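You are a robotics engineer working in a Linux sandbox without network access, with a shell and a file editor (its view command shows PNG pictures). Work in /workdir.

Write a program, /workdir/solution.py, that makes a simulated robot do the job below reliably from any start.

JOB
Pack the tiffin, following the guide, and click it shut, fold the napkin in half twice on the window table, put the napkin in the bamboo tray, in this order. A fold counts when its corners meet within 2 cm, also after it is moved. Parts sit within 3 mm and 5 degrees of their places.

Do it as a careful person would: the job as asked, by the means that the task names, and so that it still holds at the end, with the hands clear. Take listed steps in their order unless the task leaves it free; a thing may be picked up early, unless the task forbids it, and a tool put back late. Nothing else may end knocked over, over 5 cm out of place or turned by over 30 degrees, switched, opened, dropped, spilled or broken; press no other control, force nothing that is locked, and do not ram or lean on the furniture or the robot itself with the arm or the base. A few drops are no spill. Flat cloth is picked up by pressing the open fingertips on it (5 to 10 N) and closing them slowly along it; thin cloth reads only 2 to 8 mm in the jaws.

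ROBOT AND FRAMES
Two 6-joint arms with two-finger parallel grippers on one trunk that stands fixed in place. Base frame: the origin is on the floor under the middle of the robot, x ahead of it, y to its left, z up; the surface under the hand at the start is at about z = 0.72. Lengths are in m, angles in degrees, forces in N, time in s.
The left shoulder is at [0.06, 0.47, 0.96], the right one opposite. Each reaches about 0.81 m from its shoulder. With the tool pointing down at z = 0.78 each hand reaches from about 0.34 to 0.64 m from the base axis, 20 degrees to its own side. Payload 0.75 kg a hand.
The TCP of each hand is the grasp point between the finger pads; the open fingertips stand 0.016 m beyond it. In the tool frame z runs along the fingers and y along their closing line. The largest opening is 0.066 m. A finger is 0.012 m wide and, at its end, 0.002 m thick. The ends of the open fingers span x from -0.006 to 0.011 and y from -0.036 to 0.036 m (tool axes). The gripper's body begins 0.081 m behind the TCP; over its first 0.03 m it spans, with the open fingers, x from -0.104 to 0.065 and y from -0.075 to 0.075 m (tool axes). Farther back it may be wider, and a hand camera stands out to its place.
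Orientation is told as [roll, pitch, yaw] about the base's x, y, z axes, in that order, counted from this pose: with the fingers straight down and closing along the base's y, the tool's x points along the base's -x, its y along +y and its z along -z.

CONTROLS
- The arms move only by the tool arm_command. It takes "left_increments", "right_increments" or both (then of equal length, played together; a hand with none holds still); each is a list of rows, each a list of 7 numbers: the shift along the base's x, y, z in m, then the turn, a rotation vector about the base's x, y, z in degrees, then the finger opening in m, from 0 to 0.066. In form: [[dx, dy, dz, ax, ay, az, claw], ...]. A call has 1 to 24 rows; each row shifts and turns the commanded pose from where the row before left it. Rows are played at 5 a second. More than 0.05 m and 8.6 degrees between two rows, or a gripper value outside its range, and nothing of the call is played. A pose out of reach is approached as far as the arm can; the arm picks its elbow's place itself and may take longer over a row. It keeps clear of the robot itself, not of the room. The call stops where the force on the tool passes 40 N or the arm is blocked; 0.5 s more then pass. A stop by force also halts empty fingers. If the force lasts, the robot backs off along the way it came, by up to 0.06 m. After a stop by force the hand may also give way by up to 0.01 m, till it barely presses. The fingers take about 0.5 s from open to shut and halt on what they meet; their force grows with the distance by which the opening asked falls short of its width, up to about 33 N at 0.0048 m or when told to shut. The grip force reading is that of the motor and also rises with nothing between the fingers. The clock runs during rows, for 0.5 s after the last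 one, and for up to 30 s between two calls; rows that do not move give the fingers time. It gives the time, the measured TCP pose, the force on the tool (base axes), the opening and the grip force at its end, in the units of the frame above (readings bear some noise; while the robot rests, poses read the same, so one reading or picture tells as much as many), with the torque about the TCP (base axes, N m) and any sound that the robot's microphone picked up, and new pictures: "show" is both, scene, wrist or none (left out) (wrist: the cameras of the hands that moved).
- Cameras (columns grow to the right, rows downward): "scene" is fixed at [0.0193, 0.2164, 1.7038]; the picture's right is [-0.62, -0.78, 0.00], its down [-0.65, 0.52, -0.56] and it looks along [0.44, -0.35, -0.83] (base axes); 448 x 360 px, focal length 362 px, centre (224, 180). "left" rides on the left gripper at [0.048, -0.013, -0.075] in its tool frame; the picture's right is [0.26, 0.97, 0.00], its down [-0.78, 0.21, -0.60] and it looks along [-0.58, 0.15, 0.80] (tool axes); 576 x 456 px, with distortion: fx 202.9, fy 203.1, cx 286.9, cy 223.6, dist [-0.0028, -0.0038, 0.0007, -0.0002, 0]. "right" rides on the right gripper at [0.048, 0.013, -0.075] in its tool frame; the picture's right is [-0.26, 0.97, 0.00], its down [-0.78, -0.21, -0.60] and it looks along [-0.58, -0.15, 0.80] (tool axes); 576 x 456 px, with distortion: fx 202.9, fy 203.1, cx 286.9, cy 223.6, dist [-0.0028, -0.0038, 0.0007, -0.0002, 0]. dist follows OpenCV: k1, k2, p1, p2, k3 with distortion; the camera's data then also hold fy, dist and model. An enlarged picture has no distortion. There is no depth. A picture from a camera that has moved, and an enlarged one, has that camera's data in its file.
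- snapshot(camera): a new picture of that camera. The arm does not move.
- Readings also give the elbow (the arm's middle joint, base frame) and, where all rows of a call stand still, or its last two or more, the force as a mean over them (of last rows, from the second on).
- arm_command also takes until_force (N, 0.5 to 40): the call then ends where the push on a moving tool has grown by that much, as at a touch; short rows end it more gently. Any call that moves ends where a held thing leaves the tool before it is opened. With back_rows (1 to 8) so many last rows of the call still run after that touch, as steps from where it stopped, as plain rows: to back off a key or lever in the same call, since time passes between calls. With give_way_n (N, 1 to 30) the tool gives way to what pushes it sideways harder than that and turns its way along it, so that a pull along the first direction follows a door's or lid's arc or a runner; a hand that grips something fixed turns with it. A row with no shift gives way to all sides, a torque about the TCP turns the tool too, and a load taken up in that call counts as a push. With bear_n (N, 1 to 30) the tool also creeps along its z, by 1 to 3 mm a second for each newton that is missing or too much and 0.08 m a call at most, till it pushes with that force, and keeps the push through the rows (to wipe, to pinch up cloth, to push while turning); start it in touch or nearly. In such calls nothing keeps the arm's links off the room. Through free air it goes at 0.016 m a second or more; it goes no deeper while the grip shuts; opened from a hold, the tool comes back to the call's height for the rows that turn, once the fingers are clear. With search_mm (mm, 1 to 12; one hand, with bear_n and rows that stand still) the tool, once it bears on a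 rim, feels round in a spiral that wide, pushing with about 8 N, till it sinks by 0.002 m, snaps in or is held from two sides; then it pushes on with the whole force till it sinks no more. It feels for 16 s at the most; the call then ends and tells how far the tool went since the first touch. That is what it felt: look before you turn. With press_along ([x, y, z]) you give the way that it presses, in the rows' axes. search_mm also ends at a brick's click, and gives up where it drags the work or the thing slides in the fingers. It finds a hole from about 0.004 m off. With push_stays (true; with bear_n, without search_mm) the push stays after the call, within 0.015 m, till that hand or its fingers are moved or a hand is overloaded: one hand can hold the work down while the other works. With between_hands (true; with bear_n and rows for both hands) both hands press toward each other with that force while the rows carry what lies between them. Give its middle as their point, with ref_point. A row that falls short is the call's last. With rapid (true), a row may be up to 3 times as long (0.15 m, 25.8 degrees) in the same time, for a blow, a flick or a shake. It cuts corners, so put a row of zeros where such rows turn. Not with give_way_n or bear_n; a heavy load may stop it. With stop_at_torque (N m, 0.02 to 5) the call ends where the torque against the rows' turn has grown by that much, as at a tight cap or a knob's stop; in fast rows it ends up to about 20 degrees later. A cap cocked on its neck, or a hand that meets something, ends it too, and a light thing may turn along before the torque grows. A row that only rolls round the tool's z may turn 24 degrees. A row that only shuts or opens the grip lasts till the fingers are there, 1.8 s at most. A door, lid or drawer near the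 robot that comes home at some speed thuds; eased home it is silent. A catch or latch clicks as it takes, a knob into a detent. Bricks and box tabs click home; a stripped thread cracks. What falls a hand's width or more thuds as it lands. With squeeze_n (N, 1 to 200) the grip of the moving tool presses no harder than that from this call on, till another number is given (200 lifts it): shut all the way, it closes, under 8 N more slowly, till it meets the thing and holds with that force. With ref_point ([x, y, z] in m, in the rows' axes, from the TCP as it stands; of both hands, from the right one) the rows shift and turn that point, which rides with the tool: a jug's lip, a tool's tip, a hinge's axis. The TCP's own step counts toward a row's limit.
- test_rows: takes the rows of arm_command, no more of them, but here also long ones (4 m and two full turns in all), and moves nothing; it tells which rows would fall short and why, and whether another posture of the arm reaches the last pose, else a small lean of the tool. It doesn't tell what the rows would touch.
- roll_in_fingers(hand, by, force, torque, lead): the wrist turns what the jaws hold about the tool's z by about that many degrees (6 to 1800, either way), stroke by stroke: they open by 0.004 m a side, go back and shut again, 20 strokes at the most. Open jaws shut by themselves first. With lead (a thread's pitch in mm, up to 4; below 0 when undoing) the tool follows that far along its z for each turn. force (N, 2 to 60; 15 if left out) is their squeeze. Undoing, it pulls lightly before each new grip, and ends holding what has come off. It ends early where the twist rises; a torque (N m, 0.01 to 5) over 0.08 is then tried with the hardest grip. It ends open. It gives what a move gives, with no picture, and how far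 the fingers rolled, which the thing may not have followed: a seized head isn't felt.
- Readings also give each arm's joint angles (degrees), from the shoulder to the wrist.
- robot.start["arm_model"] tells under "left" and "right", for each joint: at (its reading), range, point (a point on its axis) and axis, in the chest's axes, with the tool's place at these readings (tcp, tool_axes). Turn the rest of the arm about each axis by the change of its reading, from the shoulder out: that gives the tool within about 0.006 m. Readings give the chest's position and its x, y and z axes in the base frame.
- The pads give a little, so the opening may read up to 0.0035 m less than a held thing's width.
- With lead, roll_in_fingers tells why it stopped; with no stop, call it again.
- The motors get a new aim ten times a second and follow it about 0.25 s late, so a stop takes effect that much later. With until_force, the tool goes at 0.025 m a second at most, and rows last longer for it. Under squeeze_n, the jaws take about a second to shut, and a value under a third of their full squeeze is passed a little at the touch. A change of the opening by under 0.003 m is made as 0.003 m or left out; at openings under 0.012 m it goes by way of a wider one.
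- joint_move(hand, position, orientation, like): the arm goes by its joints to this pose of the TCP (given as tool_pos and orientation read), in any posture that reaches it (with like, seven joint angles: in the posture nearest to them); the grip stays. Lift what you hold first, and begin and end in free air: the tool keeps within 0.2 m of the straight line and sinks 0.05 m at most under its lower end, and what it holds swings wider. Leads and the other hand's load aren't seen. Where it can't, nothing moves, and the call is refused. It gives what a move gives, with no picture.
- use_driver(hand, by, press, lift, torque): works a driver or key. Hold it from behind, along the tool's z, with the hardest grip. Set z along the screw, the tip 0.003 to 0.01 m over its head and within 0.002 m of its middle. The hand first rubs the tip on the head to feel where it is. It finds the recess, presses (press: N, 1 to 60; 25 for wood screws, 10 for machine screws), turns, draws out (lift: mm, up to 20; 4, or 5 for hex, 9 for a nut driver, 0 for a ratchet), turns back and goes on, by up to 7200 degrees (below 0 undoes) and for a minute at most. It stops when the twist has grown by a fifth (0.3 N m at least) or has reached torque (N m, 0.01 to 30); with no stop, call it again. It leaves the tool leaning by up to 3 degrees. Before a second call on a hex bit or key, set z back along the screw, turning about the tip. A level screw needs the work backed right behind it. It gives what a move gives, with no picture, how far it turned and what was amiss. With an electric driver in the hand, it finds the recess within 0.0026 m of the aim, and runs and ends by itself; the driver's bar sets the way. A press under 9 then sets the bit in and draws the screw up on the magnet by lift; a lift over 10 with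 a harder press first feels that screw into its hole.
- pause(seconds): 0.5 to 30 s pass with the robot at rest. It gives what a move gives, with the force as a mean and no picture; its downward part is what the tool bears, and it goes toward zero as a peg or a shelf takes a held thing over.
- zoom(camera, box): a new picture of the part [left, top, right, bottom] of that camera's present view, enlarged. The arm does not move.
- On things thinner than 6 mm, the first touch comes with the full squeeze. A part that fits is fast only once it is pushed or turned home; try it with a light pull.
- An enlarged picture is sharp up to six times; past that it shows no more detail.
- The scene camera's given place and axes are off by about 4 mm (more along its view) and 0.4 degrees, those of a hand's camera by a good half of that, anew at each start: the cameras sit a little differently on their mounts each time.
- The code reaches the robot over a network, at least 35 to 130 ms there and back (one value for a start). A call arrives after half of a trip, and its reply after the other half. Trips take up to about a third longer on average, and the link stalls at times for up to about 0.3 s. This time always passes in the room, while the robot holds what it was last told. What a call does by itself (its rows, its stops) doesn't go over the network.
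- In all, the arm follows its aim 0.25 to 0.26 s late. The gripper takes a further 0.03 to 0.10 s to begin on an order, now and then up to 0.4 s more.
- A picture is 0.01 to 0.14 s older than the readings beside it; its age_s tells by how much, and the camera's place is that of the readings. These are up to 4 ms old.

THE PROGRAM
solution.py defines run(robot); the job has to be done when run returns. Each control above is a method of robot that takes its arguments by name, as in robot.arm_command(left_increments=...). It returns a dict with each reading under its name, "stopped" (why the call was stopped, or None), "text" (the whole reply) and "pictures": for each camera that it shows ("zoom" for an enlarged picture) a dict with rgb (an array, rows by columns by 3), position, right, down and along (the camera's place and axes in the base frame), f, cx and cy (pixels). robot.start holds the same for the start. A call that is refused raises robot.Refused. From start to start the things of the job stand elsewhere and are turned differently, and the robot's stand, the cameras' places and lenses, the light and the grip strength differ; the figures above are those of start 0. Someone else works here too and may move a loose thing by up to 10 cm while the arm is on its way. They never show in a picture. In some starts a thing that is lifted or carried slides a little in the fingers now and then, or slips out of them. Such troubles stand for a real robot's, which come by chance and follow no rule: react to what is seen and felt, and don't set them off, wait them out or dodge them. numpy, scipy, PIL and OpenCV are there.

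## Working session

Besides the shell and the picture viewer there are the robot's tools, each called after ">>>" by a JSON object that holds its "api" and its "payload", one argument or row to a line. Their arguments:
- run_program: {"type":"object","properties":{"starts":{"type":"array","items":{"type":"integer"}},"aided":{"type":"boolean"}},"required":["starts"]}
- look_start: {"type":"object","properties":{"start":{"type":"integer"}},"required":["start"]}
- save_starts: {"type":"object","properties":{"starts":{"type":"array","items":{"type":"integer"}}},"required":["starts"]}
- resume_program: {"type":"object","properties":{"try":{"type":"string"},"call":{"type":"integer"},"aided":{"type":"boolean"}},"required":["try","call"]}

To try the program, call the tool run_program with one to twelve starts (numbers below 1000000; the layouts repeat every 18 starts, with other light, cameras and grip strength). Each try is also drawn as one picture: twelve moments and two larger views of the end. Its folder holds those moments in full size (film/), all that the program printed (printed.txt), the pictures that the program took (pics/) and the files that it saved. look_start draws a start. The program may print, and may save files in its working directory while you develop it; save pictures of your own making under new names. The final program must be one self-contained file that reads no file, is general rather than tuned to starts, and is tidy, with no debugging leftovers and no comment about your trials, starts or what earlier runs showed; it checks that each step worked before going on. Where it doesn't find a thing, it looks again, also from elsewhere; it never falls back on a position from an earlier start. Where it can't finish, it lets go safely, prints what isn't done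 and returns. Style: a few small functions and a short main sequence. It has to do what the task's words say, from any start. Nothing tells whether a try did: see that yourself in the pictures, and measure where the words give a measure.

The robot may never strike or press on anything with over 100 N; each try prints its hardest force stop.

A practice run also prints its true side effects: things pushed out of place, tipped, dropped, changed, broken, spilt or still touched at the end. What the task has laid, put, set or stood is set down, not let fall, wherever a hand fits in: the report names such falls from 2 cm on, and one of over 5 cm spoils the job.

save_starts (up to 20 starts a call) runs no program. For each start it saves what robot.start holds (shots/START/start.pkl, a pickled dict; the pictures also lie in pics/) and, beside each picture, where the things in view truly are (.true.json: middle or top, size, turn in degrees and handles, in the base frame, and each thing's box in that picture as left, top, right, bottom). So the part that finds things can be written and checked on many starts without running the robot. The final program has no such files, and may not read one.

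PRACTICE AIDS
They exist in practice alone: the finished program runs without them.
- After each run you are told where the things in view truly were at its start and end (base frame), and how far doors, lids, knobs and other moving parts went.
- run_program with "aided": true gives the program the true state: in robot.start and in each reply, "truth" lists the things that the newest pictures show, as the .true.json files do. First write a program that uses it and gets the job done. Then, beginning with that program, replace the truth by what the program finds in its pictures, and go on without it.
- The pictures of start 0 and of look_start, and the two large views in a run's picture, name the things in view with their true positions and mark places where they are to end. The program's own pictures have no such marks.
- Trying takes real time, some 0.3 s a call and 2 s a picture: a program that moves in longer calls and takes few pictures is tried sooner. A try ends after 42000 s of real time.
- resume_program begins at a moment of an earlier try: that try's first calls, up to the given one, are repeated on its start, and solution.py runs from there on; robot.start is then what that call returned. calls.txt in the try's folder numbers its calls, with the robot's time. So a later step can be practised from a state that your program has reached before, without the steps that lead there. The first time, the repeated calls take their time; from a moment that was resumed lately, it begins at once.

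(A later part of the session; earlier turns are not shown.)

View /workdir/v/a.png

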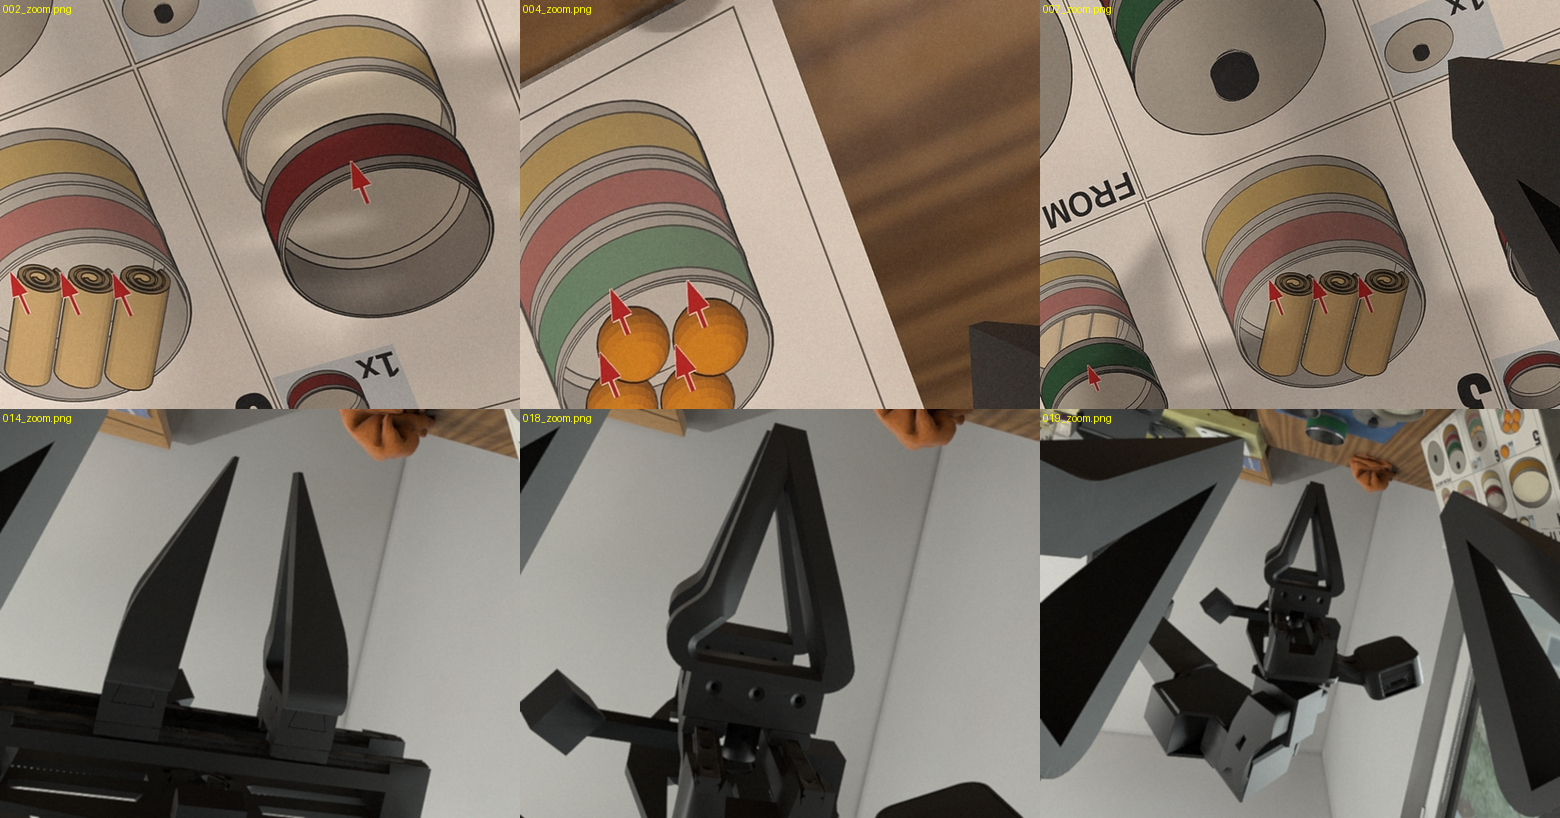

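```bash
cd /workdir
cat > fit0.py <<'EOF'
from dev import *
from scipy.ndimage import map_coordinates, gaussian_filter
def feat(p):
    a=p['rgb'].astype(np.float32); a=cv2.GaussianBlur(a,(0,0),0.7)
    return (a[...,2]-a[...,0])/(a.sum(2)+30), a.max(2)
def curves(T,t):
    L=[]
    for o in T:
        n=o['name']
        if 'tin' in n.split(): L.append((circ([*o['centre'][:2],o['foot_top_z'][1]],0.0555,90),np.array([*o['centre'][:2],o['foot_top_z'][1]]),1))
        if n=='laddoo sweet':
            c=np.array(o['centre']); c[2]=.7462; d=c-t; d/=np.linalg.norm(d); u=np.cross(d,[0,1,0]); u/=np.linalg.norm(u); v=np.cross(d,u)
            a=np.linspace(0,2*np.pi,30,endpoint=False); L.append((c+0.0183*(np.outer(np.cos(a),u)+np.outer(np.sin(a),v)),c,1))
        if n=='blue board':
            y=np.radians(o['yaw']); R=np.array([[np.cos(y),-np.sin(y)],[np.sin(y),np.cos(y)]])
            q=np.array([[1,1],[1,-1],[-1,-1],[-1,1],[1,1]])*np.array(o['size'][:2])/2@R.T+o['centre'][:2]
            for i in range(4):
                e=np.linspace(q[i],q[i+1],60); m=e.mean(0); out=m-o['centre'][:2]
                z=.72 if (t[:2]-m)@out>0 else .729
                L.append((np.c_[e,np.full(60,z)],None,np.r_[out/np.linalg.norm(out),0]))
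    return L
def fit(p,T,Rt=None):
    F,V=feat(p); R,t=Rt or camRt(p)
    for rng in [16,12,8,5,3,3]:
        XX,UU,NN=[],[],[]
        for X,c,o in curves(T,t):
            ok=((X-t)@R)[:,2]>0.45*np.linalg.norm(X-t,axis=1)
            uv,z=proj(p,X,(R,t)); tg=np.gradient(uv,axis=0); n=np.c_[tg[:,1],-tg[:,0]]; n/=np.linalg.norm(n,axis=1)[:,None]
            blue=proj(p,X+(0.01*(X-c) if c is not None else -0.001*o),(R,t))[0]-uv
            n*=np.sign((n*blue).sum(1))[:,None]
            s=np.arange(-rng-2,rng+2.1,.5); S=uv[:,None]+n[:,None]*s[None,:,None]
            ok&=(S[...,0].min(1)>1)&(S[...,0].max(1)<574)&(S[...,1].min(1)>1)&(S[...,1].max(1)<454)
            f=map_coordinates(F,[S[...,1]-.5,S[...,0]-.5],order=1); v=map_coordinates(V,[S[...,1]-.5,S[...,0]-.5],order=1)
            g=f[:,4:]-f[:,:-4]; g=np.where((f[:,4:]>0.03)&(v[:,:-4]>75),g,0); k=g[:,1:-1].argmax(1)+1; i=np.arange(len(k))
            ok&=g[i,k]>0.06
            d=s[k+2]+.5*np.clip(.5*(g[i,k-1]-g[i,k+1])/(g[i,k-1]-2*g[i,k]+g[i,k+1]-1e-9),-1,1)
            XX.append(X[ok]);UU.append((uv+n*d[:,None])[ok]);NN.append(n[ok])
        XX,UU,NN=map(np.vstack,(XX,UU,NN))
        f=lambda x:((proj(p,XX,(Rot.from_rotvec(x[:3]).as_matrix()@R,t+x[3:]))[0]-UU)*NN).sum(1)
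        r=least_squares(f,np.zeros(6),loss='cauchy',f_scale=rng/5)
        R,t=Rot.from_rotvec(r.x[:3]).as_matrix()@R,t+r.x[3:]
    return (R,t),len(XX),np.median(abs(r.fun))
if __name__=='__main__':
    log=pickle.load(open('runs/003_start0/log.pkl','rb')); T=pickle.load(open('T0.pkl','rb')); ims=[]; out=[]
    for i,r in enumerate(log):
        if 'right' not in r.get('pictures',{}): continue
        p=r['pictures']['right']; (R,t),n,e=fit(p,T); R0,t0=camRt(p)
        D=R@R0.T; tcp=np.array(r['right_tool_pos']); 
        Rt=Rot.from_euler('xyz',r['right_orientation'],degrees=True).as_matrix()
        rv=Rot.from_matrix(D).as_rotvec(degrees=True)
        print(i,tcp,np.round(r['right_orientation']),'rot',np.round(rv,2),'tcp err',np.round((t+D@(tcp-t0)-tcp)*1000,1),n,round(e,2),np.round(r['right_joint angles']))
        out.append((r,R,t))
        ims.append(overlay(p,[c[0][((c[0]-t)@R)[:,2]>0.45*np.linalg.norm(c[0]-t,axis=1)] for c in curves(T,t)],(R,t)))
    mont([ims[i] for i in (0,3,5,6,8,9)],w=480); pickle.dump(out,open('fit0.pkl','wb'))
EOF
python3 fit0.py
```

```text
0 [ 0.3237 -0.4539  0.9761] [-0.  1.  0.] rot [ 2.39  1.78 -2.82] tcp err [3.1 4.8 1.2] 155 0.28 [  4. -15.   0. 122.  -0.  73.   3.]
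2 [ 0.3463 -0.4983  0.9773] [0. 0. 0.] rot [ 3.15  0.86 -2.76] tcp err [ 1.3 -0.8 -0.1] 203 0.63 [ -6. -11.   0. 118.   0.  73.  -6.]
3 [ 0.3497 -0.4997  0.9794] [ 0. 25.  0.] rot [ 2.85  0.56 -2.15] tcp err [-2.2 -4.8 -0.7] 188 0.52 [ -5.   6.   0. 102.  -2.  97.  -4.]
4 [ 0.4498 -0.501   0.9788] [-0. 25.  0.] rot [ 2.5   2.25 -2.57] tcp err [ 7.4 -0.2  0.3] 205 0.3 [ -4.  25.   0.  75.  -2. 106.  -4.]
5 [ 0.4486 -0.4975  0.8727] [0. 1. 0.] rot [ 2.49  0.73 -3.18] tcp err [ 0.   0.1 -1. ] 119 0.38 [ -4.  16.   0. 106.   0.  59.  -4.]
6 [ 0.5279 -0.4702  0.8771] [0. 0. 0.] rot [ 2.52  0.84 -2.33] tcp err [ 2.4 -0.2 -0.8] 170 0.46 [ 0. 28.  0. 85.  0. 67. -0.]
7 [ 0.3416 -0.5999  0.8589] [ 0.  1. -0.] rot [ 2.46  0.5  -3.96] tcp err [ 5.1  2.  -1.2] 173 0.3 [-25.   5.   0. 126.   0.  50. -25.]
8 [ 0.42   -0.7169  0.8591] [ 0.  0. -0.] rot [ 3.17  0.04 -3.26] tcp err [ 5.3  1.2 -1.2] 111 0.26 [-35.  24.   0.  96.   0.  60. -35.]
9 [ 0.4188 -0.5997  0.874 ] [ 2. -0. 60.] rot [ 2.91  0.59 -3.42] tcp err [ 0.7  2.7 -0.4] 229 0.52 [-20.  15.   0. 108.   1.  59. -80.]
10 [ 0.4171 -0.4024  0.8788] [ -1.  -0. -60.] rot [ 1.84  1.8  -3.54] tcp err [ 1.9 -1.3 -0.1] 155 0.27 [ 11.  11.   0. 112.  -1.  57.  71.]
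11 [ 0.499  -0.3008  0.8761] [-0.  0. -0.] rot [ 1.85  2.76 -3.19] tcp err [ 4.4 -1.4  0.5] 124 0.56 [21. 28.  0. 85. -0. 67. 22.]
12 [ 0.448  -0.4999  0.8743] [ 0.  1. -0.] rot [ 2.44  0.75 -3.18] tcp err [ 0.2  0.4 -1. ] 121 0.4 [ -4.  16.   0. 106.  -0.  59.  -4.]
13 [ 0.4478 -0.4999  0.8744] [0. 1. 0.] rot [ 2.27  0.85 -3.2 ] tcp err [ 0.5  1.  -0.3] 127 0.45 [ -4.  16.   0. 106.  -0.  59.  -4.]
14 [ 0.4477 -0.4999  0.8745] [0. 1. 0.] rot [ 2.25 -0.24 -3.09] tcp err [-1.5 -0.  -1.1] 149 0.53 [ -4.  16.   0. 106.  -0.  59.  -4.]
15 [ 0.4475 -0.4999  0.8746] [0. 1. 0.] rot [ 2.42  0.81 -3.19] tcp err [ 0.3  0.5 -0.8] 127 0.52 [ -4.  16.   0. 106.  -0.  59.  -4.]
```

```bash
cd /workdir; cat > kin.py <<'EOF'
import numpy as np
from scipy.spatial.transform import Rotation as Rot
R0=np.diag([-1.,1,-1])
J=[0,1,3,4,5,6]
def pose(r,h): return Rot.from_euler('xyz',r[h+'_orientation'],degrees=True).as_matrix()@R0, np.array(r[h+'_tool_pos'])
class Kin:
    def __init__(s,start,h):
        m=start['arm_model'][h]; c=np.array(start['chest position'])
        s.q0=np.radians(m['at'])[J]; s.P=np.array(m['point'])[J]+c; s.A=np.array(m['axis'])[J]; s.A/=np.linalg.norm(s.A,axis=1)[:,None]
        s.t=np.array(m['tcp'])+c; u,_,vt=np.linalg.svd(np.array(m['tool_axes']).T); s.R=u@vt
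    def fk(s,q):
        R=np.eye(3); t=np.zeros(3); A=[];P=[]
        for i in range(6):
            A.append(R@s.A[i]); P.append(R@s.P[i]+t)
            r=Rot.from_rotvec(s.A[i]*(q[i]-s.q0[i])).as_matrix(); t=R@(s.P[i]-r@s.P[i])+t; R=R@r
        p=R@s.t+t; A=np.array(A); P=np.array(P)
        return R@s.R,p,np.vstack([np.cross(A,p-P).T,A.T])
    def ik(s,R,p,q):
        q=np.array(q,float)
        for _ in range(20):
            r,t,Jm=s.fk(q); e=np.r_[p-t,Rot.from_matrix(R@r.T).as_rotvec()]
            q+=np.linalg.solve(Jm.T@Jm+1e-7*np.eye(6),Jm.T@e)
            if abs(e).max()<1e-7: break
        return q
EOF
cat > an1.py <<'EOF'
from dev import *; from kin import *
log=pickle.load(open('runs/003_start0/log.pkl','rb')); K=Kin(log[0],'right')
print(np.round(K.P,4),np.round(K.A,3))
sift=cv2.SIFT_create(3000,contrastThreshold=0.01)
V=[]
for r,R,t in pickle.load(open('fit0.pkl','rb')):
    Rr,tr=pose(r,'right'); qr=np.radians(r['right_joint angles'])[J]; q=K.ik(Rr,tr,qr)
    Rc,tc=camRt(r['pictures']['right'])
    print(np.round(np.degrees(q-qr),2), np.round((tc-tr)@Rr*1000,1), np.round((Rr.T@Rc).ravel(),3))
EOF
python3 an1.py
```

```text
[[ 0.0602 -0.47    0.9119]
 [ 0.0602 -0.47    0.9599]
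 [ 0.0405 -0.4712  1.2651]
 [ 0.2311 -0.4595  1.2055]
 [ 0.3264 -0.4537  1.1757]
 [ 0.3251 -0.4539  1.071 ]] [[ 0.     0.     1.   ]
 [-0.061  0.998  0.   ]
 [-0.061  0.998  0.   ]
 [ 0.953  0.059 -0.298]
 [-0.062  0.998 -0.001]
 [-0.013 -0.002 -1.   ]]
[ 0.04 -0.06 -0.03  0.05  0.04  0.02] [ 47.2  12.6 -75.2] [-0.256 -0.776 -0.577  0.967 -0.206 -0.152 -0.001 -0.597  0.802]
[ 0.08  0.01 -0.02 -0.04 -0.05  0.05] [ 47.5  12.8 -75.3] [-0.256 -0.776 -0.576  0.967 -0.207 -0.152 -0.002 -0.596  0.803]
[-0.03 -0.06 -0.01 -0.    0.05 -0.05] [ 47.4  12.8 -75.1] [-0.256 -0.776 -0.577  0.967 -0.206 -0.152 -0.001 -0.597  0.803]
[ 0.   -0.05 -0.02 -0.03  0.06  0.04] [ 47.6  13.  -75.1] [-0.255 -0.775 -0.578  0.967 -0.206 -0.151 -0.002 -0.597  0.802]
[ 0.04 -0.07  0.01 -0.09  0.    0.1 ] [ 47.2  12.5 -75.2] [-0.256 -0.776 -0.577  0.967 -0.206 -0.152 -0.001 -0.596  0.803]
[-0.07 -0.06  0.04  0.01 -0.04 -0.05] [ 47.3  13.1 -75.2] [-0.256 -0.775 -0.577  0.967 -0.206 -0.152 -0.001 -0.597  0.802]
[ 0.05 -0.04  0.08 -0.07  0.04  0.03] [ 47.4  12.9 -75.3] [-0.257 -0.775 -0.577  0.967 -0.207 -0.151 -0.002 -0.597  0.802]
[-0.01 -0.06  0.09 -0.05 -0.07 -0.02] [ 47.3  12.6 -75.3] [-0.256 -0.776 -0.576  0.967 -0.206 -0.152 -0.001 -0.596  0.803]
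[-0.02  0.03 -0.07  0.01  0.06 -0.04] [ 47.   12.6 -74.8] [-0.256 -0.775 -0.577  0.967 -0.206 -0.153  0.    -0.597  0.802]
[ 0.02 -0.1   0.04 -0.01  0.07  0.03] [ 47.8  13.2 -74.9] [-0.255 -0.776 -0.576  0.967 -0.206 -0.151 -0.001 -0.596  0.803]
[-0.06  0.02 -0.    0.02  0.07 -0.05] [ 47.5  12.8 -75.1] [-0.256 -0.776 -0.577  0.967 -0.206 -0.152 -0.001 -0.597  0.802]
[ 0.02 -0.07  0.06  0.03 -0.06  0.02] [ 47.2  12.9 -75.2] [-0.256 -0.776 -0.577  0.967 -0.206 -0.151 -0.002 -0.596  0.803]
[ 0.02 -0.01  0.1   0.02 -0.06  0.03] [ 47.2  12.9 -75.1] [-0.257 -0.776 -0.577  0.967 -0.207 -0.152 -0.001 -0.596  0.803]
[ 0.02 -0.03  0.02  0.02 -0.05  0.03] [ 47.2  12.9 -75.1] [-0.257 -0.776 -0.577  0.967 -0.207 -0.152 -0.001 -0.597  0.803]
[ 0.02 -0.08  0.06  0.02  0.05  0.02] [ 47.2  13.  -75.1] [-0.256 -0.775 -0.577  0.967 -0.207 -0.152 -0.001 -0.597  0.802]
```

```bash
cd /workdir; cat > an2.py <<'EOF'
from dev import *; from kin import *; import fit0
from scipy.ndimage import map_coordinates
import itertools
log=pickle.load(open('runs/003_start0/log.pkl','rb')); K=Kin(log[0],'right'); T=pickle.load(open('T0.pkl','rb'))
D=pickle.load(open('fit0.pkl','rb'))[:12]
def undist(p):
    Km=np.array([[p['f'],0,p['cx']-.5],[0,p['fy'],p['cy']-.5],[0,0,1]]); return Km
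# planar features: table / board
sift=cv2.SIFT_create(4000,contrastThreshold=0.008)
def ortho(p,Rt,z):
    xs=np.arange(.2,.75,.001); ys=np.arange(-1.0,.05,.001); X=np.stack(np.meshgrid(xs,ys,indexing='ij')+(np.full((len(xs),len(ys)),z),),-1)
    uv,d=proj(p,X,Rt); ok=d>0.45*np.linalg.norm(X-Rt[1],axis=-1); uv[~ok]=-10
    return cv2.remap(p['rgb'],np.float32(uv[...,0]-.5),np.float32(uv[...,1]-.5),cv2.INTER_LINEAR)
ims=[ortho(r['pictures']['right'],(R,t),.729) for r,R,t in D]
mont([ims[i] for i in (0,3,4,5,6,7,8,9,10)],w=520)
EOF
python3 an2.py
```

```text
(no output)
```

View /workdir/v/a.png

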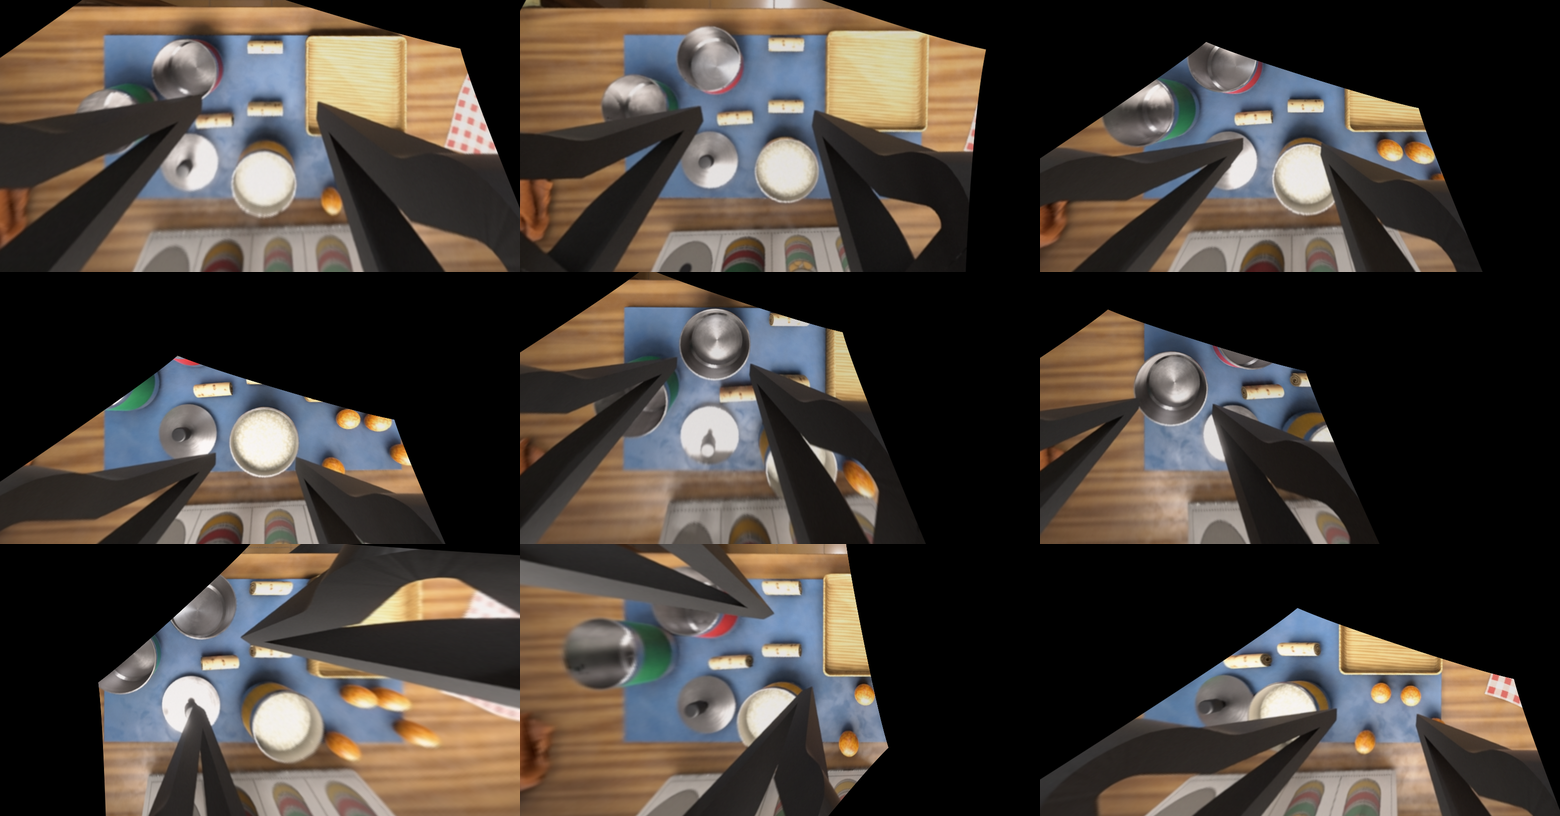

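```bash
cd /workdir; python3 - <<'EOF'
s=open('fit0.py').read()
s=s.replace("XX,UU,NN=[],[],[]","XX,UU,NN,BB=[],[],[],[]").replace("NN.append(n[ok])","NN.append(n[ok]);BB.append(np.full(ok.sum(),2 if c is None else int(len(X)==30)))").replace("return (R,t),len(XX),np.median(abs(r.fun))","fit.last=(XX,UU,NN,np.concatenate(BB))\n    return (R,t),len(XX),np.median(abs(r.fun))")
open('fit0.py','w').write(s)
EOF
cat > an3.py <<'EOF'
from dev import *; from kin import *; import fit0
np.set_printoptions(suppress=True,linewidth=200)
log=pickle.load(open('runs/003_start0/log.pkl','rb')); K=Kin(log[0],'right'); T=pickle.load(open('T0.pkl','rb'))
D=pickle.load(open('fit0.pkl','rb'))[:12]
V=[]
for r,R,t in D:
    Rr,tr=pose(r,'right'); q=K.ik(Rr,tr,np.radians(r['right_joint angles'])[J]); p=r['pictures']['right']; Rc,tc=camRt(p)
    V.append(dict(p=p,q=q,Rm=Rr.T@Rc,tm=(tc-tr)@Rr,Rt=(R,t)))
def cam(v,x):
    R,t,_=K.fk(v['q']+x[:6]); return R@Rot.from_rotvec(x[6:9]).as_matrix()@v['Rm'], t+R@(v['tm']+x[9:12])
def res1(v,x,dq=0):
    XX,UU,NN,BB=v['m']; y=x.copy(); y[:6]+=dq; uv,z=proj(v['p'],XX,cam(v,y))
    return ((uv-UU)*NN).sum(1)+x[12+BB]+np.where(BB<2,x[15+np.minimum(BB,1)]*203/z,0)
x=np.zeros(17)
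for it in range(3):
    for v in V:
        fit0.fit(v['p'],T,v['Rt'] if it==0 else cam(v,x)); v['m']=fit0.fit.last
    f=lambda x:np.concatenate([res1(v,x) for v in V]+[x[6:9]/np.radians(.3),x[9:12]/.0025])
    x=least_squares(f,x,loss='cauchy',f_scale=.7,x_scale=[.01]*9+[.002]*3+[1]*3+[.001]*2).x
print('joint',np.degrees(x[:6]).round(2),'mount',np.degrees(x[6:9]).round(2),(x[9:12]*1e3).round(1),'bias',x[12:15].round(2),(x[15:]*1e3).round(2))
for v in V:
    s=least_squares(lambda d:np.r_[res1(v,x,d),d/np.radians(.5)],np.zeros(6),loss='cauchy',f_scale=.7,x_scale=.01)
    R,t,_=K.fk(v['q']+x[:6]); R2,t2,_=K.fk(v['q']+x[:6]+s.x); R1,t1,_=K.fk(v['q'])
    print(np.median(abs(res1(v,x))).round(2),np.median(abs(res1(v,x,s.x))).round(2),'dq',np.degrees(s.x).round(2),'dtcp',((t2-t)*1e3).round(1),'drot',Rot.from_matrix(R2@R.T).as_rotvec(degrees=True).round(1),'tcp err',((t2-t1)*1e3).round(1))
EOF
python3 an3.py
```

```text
joint [-0.88  0.49 -0.92  2.35  1.81  1.27] mount [-0.26  0.05 -0.02] [-4.  -0.3  1. ] bias [ 0.41  0.49 -0.09] [0.86 0.83]
0.37 0.23 dq [-0.3  -0.04  0.2   0.06 -0.15 -0.35] dtcp [-0.4 -1.2 -0.8] drot [0.1 0.  0. ] tcp err [-2.   2.6  1.7]
0.34 0.28 dq [-0.71  0.06  0.03  0.32 -0.07 -0.84] dtcp [-0.1 -2.5 -0.4] drot [ 0.3 -0.   0. ] tcp err [-1.1  1.2  1.9]
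0.41 0.31 dq [-0.72 -0.08 -0.01 -0.11  0.08 -1.12] dtcp [-0.6 -4.   0.6] drot [ 0.4 -0.1  0.3] tcp err [-1.5 -0.2  3.9]
0.69 0.31 dq [-0.28  0.57 -1.14  0.09  0.83 -0.4 ] dtcp [ 1.9 -1.8  1.5] drot [0.3 0.2 0.1] tcp err [0.2 0.2 4.2]
0.42 0.27 dq [ 0.04  0.01  0.   -0.01  0.05  0.  ] dtcp [-0.2  0.3 -0.1] drot [-0.   0.1  0. ] tcp err [-1.3  1.5  0.9]
0.39 0.32 dq [-0.11 -0.01 -0.03  0.1   0.   -0.28] dtcp [ 0.2 -0.6  0.3] drot [ 0.1 -0.1  0.1] tcp err [-1.6 -0.1  0.9]
0.56 0.24 dq [ 0.07  0.08 -0.01  0.07 -0.06  0.05] dtcp [ 0.3  0.4 -0.4] drot [ 0.1 -0.  -0. ] tcp err [0.4 2.3 0.8]
1.26 0.18 dq [ 0.2   0.03  0.    0.05 -0.11  0.18] dtcp [ 1.2  1.2 -0.2] drot [-0.  -0.1 -0. ] tcp err [0.4 2.5 0.4]
0.4 0.37 dq [-0.26  0.06 -0.12  0.24  0.1  -0.33] dtcp [-0.  -1.   0.1] drot [ 0.2 -0.1 -0. ] tcp err [-0.5  0.6  1.2]
0.33 0.2 dq [-0.27  0.14 -0.29  0.21  0.3  -0.43] dtcp [ 0.8 -0.9  0.4] drot [0.2 0.2 0.1] tcp err [-0.6  0.3  1.4]
0.52 0.21 dq [-0.18 -0.31  0.22  0.16  0.07 -0.33] dtcp [-0.6 -1.3  1.5] drot [0.2 0.  0.1] tcp err [-2.4 -1.5  2. ]
0.4 0.23 dq [ 0.08  0.09 -0.08 -0.07  0.1   0.1 ] dtcp [ 0.   0.3 -0.2] drot [-0.1  0.1  0. ] tcp err [-1.1  1.6  0.7]
```

```bash
cd /workdir
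cat head0.py > solution.py; cat >> solution.py <<'EOF'
def run(robot):
    import io,contextlib
    x=X(robot); rng=np.random.default_rng(0); rec=[]
    with contextlib.redirect_stdout(io.StringIO()):
        for base in ([0.53,-0.465,0.87],[0.33,-0.55,0.85]):
            base=np.array(base)
            x.go('right',base,[0,0,0])
            for ax in range(3):
                for s in list(range(0,16,2))+list(range(16,-16,-2))+list(range(-16,1,2)):
                    p=base.copy(); p[ax]+=s/1000*(1 if ax==2 else .5)
                    r=x.go('right',p,[0,0,0],still=1); rec.append((p,[0,0,0],r))
            for i in range(25):
                p=base+rng.normal(size=3)*.008; e=list(rng.normal(size=3)*1.5)
                r=x.go('right',p,e,still=1); rec.append((p,e,r))
                if i%5==0:
                    r=robot.pause(seconds=2); rec.append((p,e,r))
    pickle.dump((robot.start,rec),open('log.pkl','wb'))
EOF
```

```text
(no output)
```

>>> {"api": "run_program", "payload": {
  "starts": [3],
  "aided": true
}}

```text
start 3: the program ran to its end; ended at 269 s after 260 calls; force stops 0; side effects: none; picture: runs/006_start3/film.png
truly, at the start (base frame, m): yellow rice tin middle [0.53, -0.465, 0.752], turned -90.0 degrees; roti roll middle [0.294, -0.465, 0.739], turned 0.0 degrees; roti roll middle [0.354, -0.465, 0.739], turned 0.0 degrees; roti roll middle [0.426, -0.442, 0.739], turned 148.0 degrees; laddoo sweet middle [0.501, -0.255, 0.747], turned -90.0 degrees; laddoo sweet middle [0.501, -0.33, 0.747], turned -90.0 degrees; laddoo sweet middle [0.593, -0.206, 0.747], turned 36.0 degrees; laddoo sweet middle [0.569, -0.33, 0.747], turned -90.0 degrees; red tiffin tin middle [0.335, -0.602, 0.752], turned -90.0 degrees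; green tiffin tin middle [0.42, -0.728, 0.755], turned -90.0 degrees; tiffin lid middle [0.52, -0.615, 0.744], turned -90.0 degrees; napkin middle [0.433, 0.092, 0.72], its own corners [[0.309, 0.237, 0.721], [0.288, -0.022, 0.721], [0.55, -0.046, 0.721], [0.571, 0.213, 0.722]], 100% lying open; window table top [0.605, -0.45, 0.72], turned -90.0 degrees; tray top [0.367, -0.265, 0.733], turned -88.0 degrees; bamboo tray middle [0.367, -0.265, 0.739], turned -88.0 degrees; blue board middle [0.435, -0.49, 0.724], turned -90.0 degrees
truly, at the end (base frame, m): yellow rice tin middle [0.53, -0.465, 0.752], turned -90.0 degrees; roti roll middle [0.294, -0.465, 0.739], turned 0.0 degrees; roti roll middle [0.354, -0.465, 0.739], turned 0.0 degrees; roti roll middle [0.426, -0.442, 0.739], turned 148.0 degrees; laddoo sweet middle [0.501, -0.255, 0.747], turned -90.0 degrees; laddoo sweet middle [0.501, -0.33, 0.747], turned -90.0 degrees; laddoo sweet middle [0.593, -0.206, 0.747], turned 36.0 degrees; laddoo sweet middle [0.569, -0.33, 0.747], turned -90.0 degrees; red tiffin tin middle [0.335, -0.602, 0.752], turned -90.0 degrees; green tiffin tin middle [0.42, -0.728, 0.755], turned -90.0 degrees; tiffin lid middle [0.52, -0.615, 0.744], turned -90.0 degrees; napkin middle [0.433, 0.092, 0.72], its own corners [[0.309, 0.237, 0.721], [0.288, -0.022, 0.721], [0.55, -0.046, 0.721], [0.571, 0.213, 0.722]], 100% lying open; window table top [0.605, -0.45, 0.72], turned -90.0 degrees; tray top [0.367, -0.265, 0.733], turned -88.0 degrees; blue board middle [0.435, -0.49, 0.724], turned -90.0 degrees; bamboo tray middle [0.367, -0.265, 0.739], turned -88.0 degrees
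```

```bash
cd /workdir; cat > plot.py <<'EOF'
import numpy as np, cv2
from mont import mont
COL=[(200,0,0),(0,140,0),(0,0,220),(200,120,0),(150,0,150),(0,150,150)]
def panel(series,title='',w=700,h=200):
    im=np.full((h,w,3),255,np.uint8); series=[np.asarray(s,float) for s in series]
    series=[s if s.ndim==2 else np.c_[np.arange(len(s)),s] for s in series]
    a=np.vstack(series); lo,hi=a.min(0),a.max(0)+1e-9
    f=lambda s:np.int32(np.c_[40+(s[:,0]-lo[0])/(hi[0]-lo[0])*(w-50),h-15-(s[:,1]-lo[1])/(hi[1]-lo[1])*(h-35)])
    for y in np.linspace(lo[1],hi[1],5):
        v=f(np.array([[lo[0],y]]))[0,1]; cv2.line(im,(40,v),(w,v),(225,225,225)); cv2.putText(im,f'{y:.2f}',(0,v),0,.35,(0,0,0))
    for s,c in zip(series,COL*5):
        cv2.polylines(im,[f(s)],False,c,1,cv2.LINE_AA)
        for p in f(s): cv2.circle(im,tuple(p),1,c,-1)
    cv2.putText(im,title+f'  x:{lo[0]:.2f}..{hi[0]:.2f}',(45,12),0,.45,(0,0,0)); return im
EOF
cat > an4.py <<'EOF'
from dev import *; from kin import *; from plot import *
np.set_printoptions(suppress=True,linewidth=200)
st,rec=pickle.load(open('runs/006_start3/log.pkl','rb')); K=Kin(st,'right')
QC=[];QM=[]
for p,e,r in rec:
    q=np.radians(r['right_joint angles'])[J]
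    QC.append(K.ik(Rot.from_euler('xyz',e,degrees=True).as_matrix()@R0,p,q)); QM.append(K.ik(*pose(r,'right'),q))
QC=np.degrees(QC);QM=np.degrees(QM); n=len(QC)//2
mont([panel([QC[:n,j],QM[:n,j]],f'joint {j}',h=160) for j in range(6)]+[panel([(QC-QM)[:,j]],f'err {j}',h=160) for j in range(6)],cols=2,w=700)
EOF
python3 an4.py
```

```text
(no output)
```

View /workdir/v/a.png

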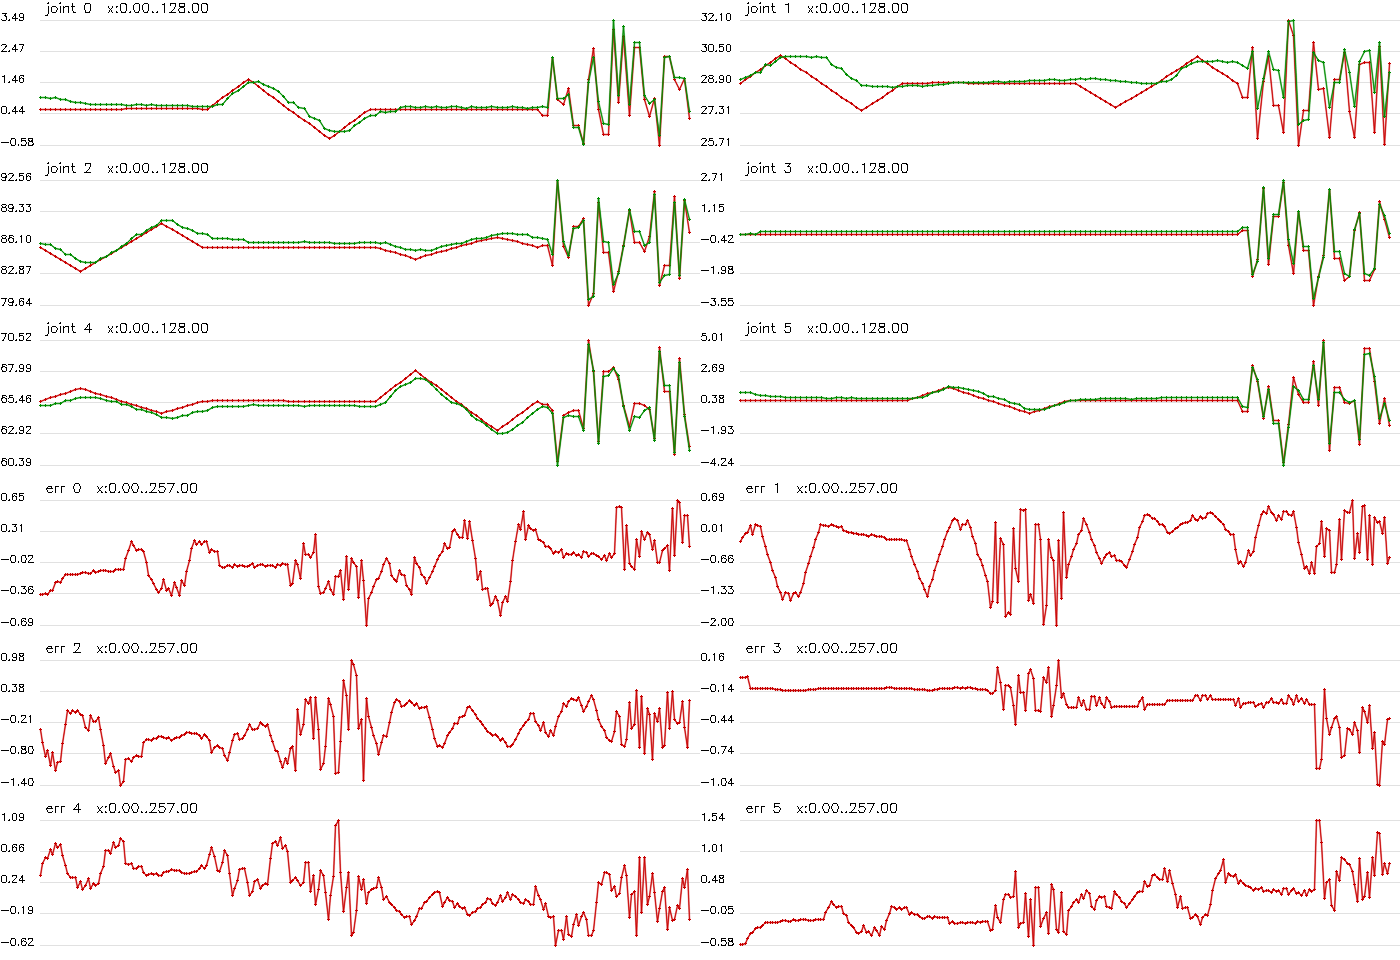

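```bash
cd /workdir; ls -l --time-style=full-iso runs/006_start3/ solution.py | cut -c30-; cat >> an4.py <<'EOF'
TAU=[]
for (p,e,r),q in zip(rec,QM):
    Jm=K.fk(np.radians(q))[2]; TAU.append(Jm.T@np.r_[r['right_ft_force'],r['right_ft_torque']])
TAU=np.array(TAU); E=QC-QM
for sl in (slice(0,n),slice(n,None)):
  for j in range(6):
    a=np.polyfit(TAU[sl,j],E[sl,j],1); res=E[sl,j]-np.polyval(a,TAU[sl,j])
    def sim(b):
        s=0;o=[]
        for dc,dm in zip(np.diff(QC[sl,j]),np.diff(QM[sl,j])):
            o.append(s+dc-np.clip(s+dc,-b,b)-dm); s=np.clip(s+dc-dm,-b,b)
        return np.array(o)
    bs=np.arange(.05,1.3,.02); er=[sim(b)[-30:].std() for b in bs]; er2=[sim(b)[:-30].std() for b in bs]
    print(j,'deg/Nm',a.round(3),'res',res.std().round(3),'E std',E[sl,j].std().round(3),'tau range',np.percentile(TAU[sl,j],[3,97]).round(2),'b',bs[np.argmin(er)].round(2),min(er).round(3),bs[np.argmin(er2)].round(2),min(er2).round(3))
mont([panel([E[:,j],TAU[:,j]*np.polyfit(TAU[:,j],E[:,j],1)[0]],f'err {j}',h=160) for j in range(6)],cols=2,w=700)
EOF
python3 an4.py
```

```text
 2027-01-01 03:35:24.571238002 +0000 solution.py



963 1970-01-01 00:00:00.000000000 +0000 calls.txt
096 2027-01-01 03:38:16.371950816 +0000 film
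929 1970-01-01 00:00:00.000000000 +0000 film.png
755 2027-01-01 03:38:09.511950527 +0000 log.pkl
096 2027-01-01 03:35:38.026307096 +0000 pics
  0 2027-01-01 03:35:38.006206031 +0000 printed.txt
471 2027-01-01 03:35:37.707578628 +0000 solution.py
0 deg/Nm [-0.193 -0.098] res 0.152 E std 0.158 tau range [-0.39  0.41] b 0.13 0.139 0.27 0.048
1 deg/Nm [-0.194 -0.412] res 0.603 E std 0.628 tau range [-1.45  2.13] b 0.83 0.283 0.87 0.076
2 deg/Nm [-0.139 -0.463] res 0.306 E std 0.429 tau range [-3.37  3.28] b 0.49 0.415 0.47 0.122
3 deg/Nm [-0.177 -0.121] res 0.076 E std 0.078 tau range [-0.18  0.17] b 0.17 0.103 0.05 0.011
4 deg/Nm [0.078 0.383] res 0.229 E std 0.252 tau range [-2.39  1.89] b 0.21 0.31 0.05 0.107
5 deg/Nm [ 0.421 -0.134] res 0.213 E std 0.213 tau range [-0.06  0.04] b 0.29 0.223 0.25 0.052
0 deg/Nm [-0.705  0.023] res 0.225 E std 0.265 tau range [-0.38  0.33] b 0.21 0.129 0.35 0.097
1 deg/Nm [-0.306 -0.017] res 0.378 E std 0.434 tau range [-1.13  1.62] b 0.51 0.122 0.57 0.113
2 deg/Nm [-0.161 -0.185] res 0.174 E std 0.311 tau range [-2.4   2.47] b 0.41 0.205 0.43 0.097
3 deg/Nm [ 0.175 -0.321] res 0.173 E std 0.174 tau range [-0.19  0.19] b 0.09 0.23 0.05 0.042
4 deg/Nm [ 0.051 -0.049] res 0.223 E std 0.227 tau range [-1.36  1.21] b 0.25 0.217 0.05 0.113
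5 deg/Nm [0.06  0.382] res 0.323 E std 0.323 tau range [-0.07  0.06] b 0.25 0.393 0.35 0.107
```

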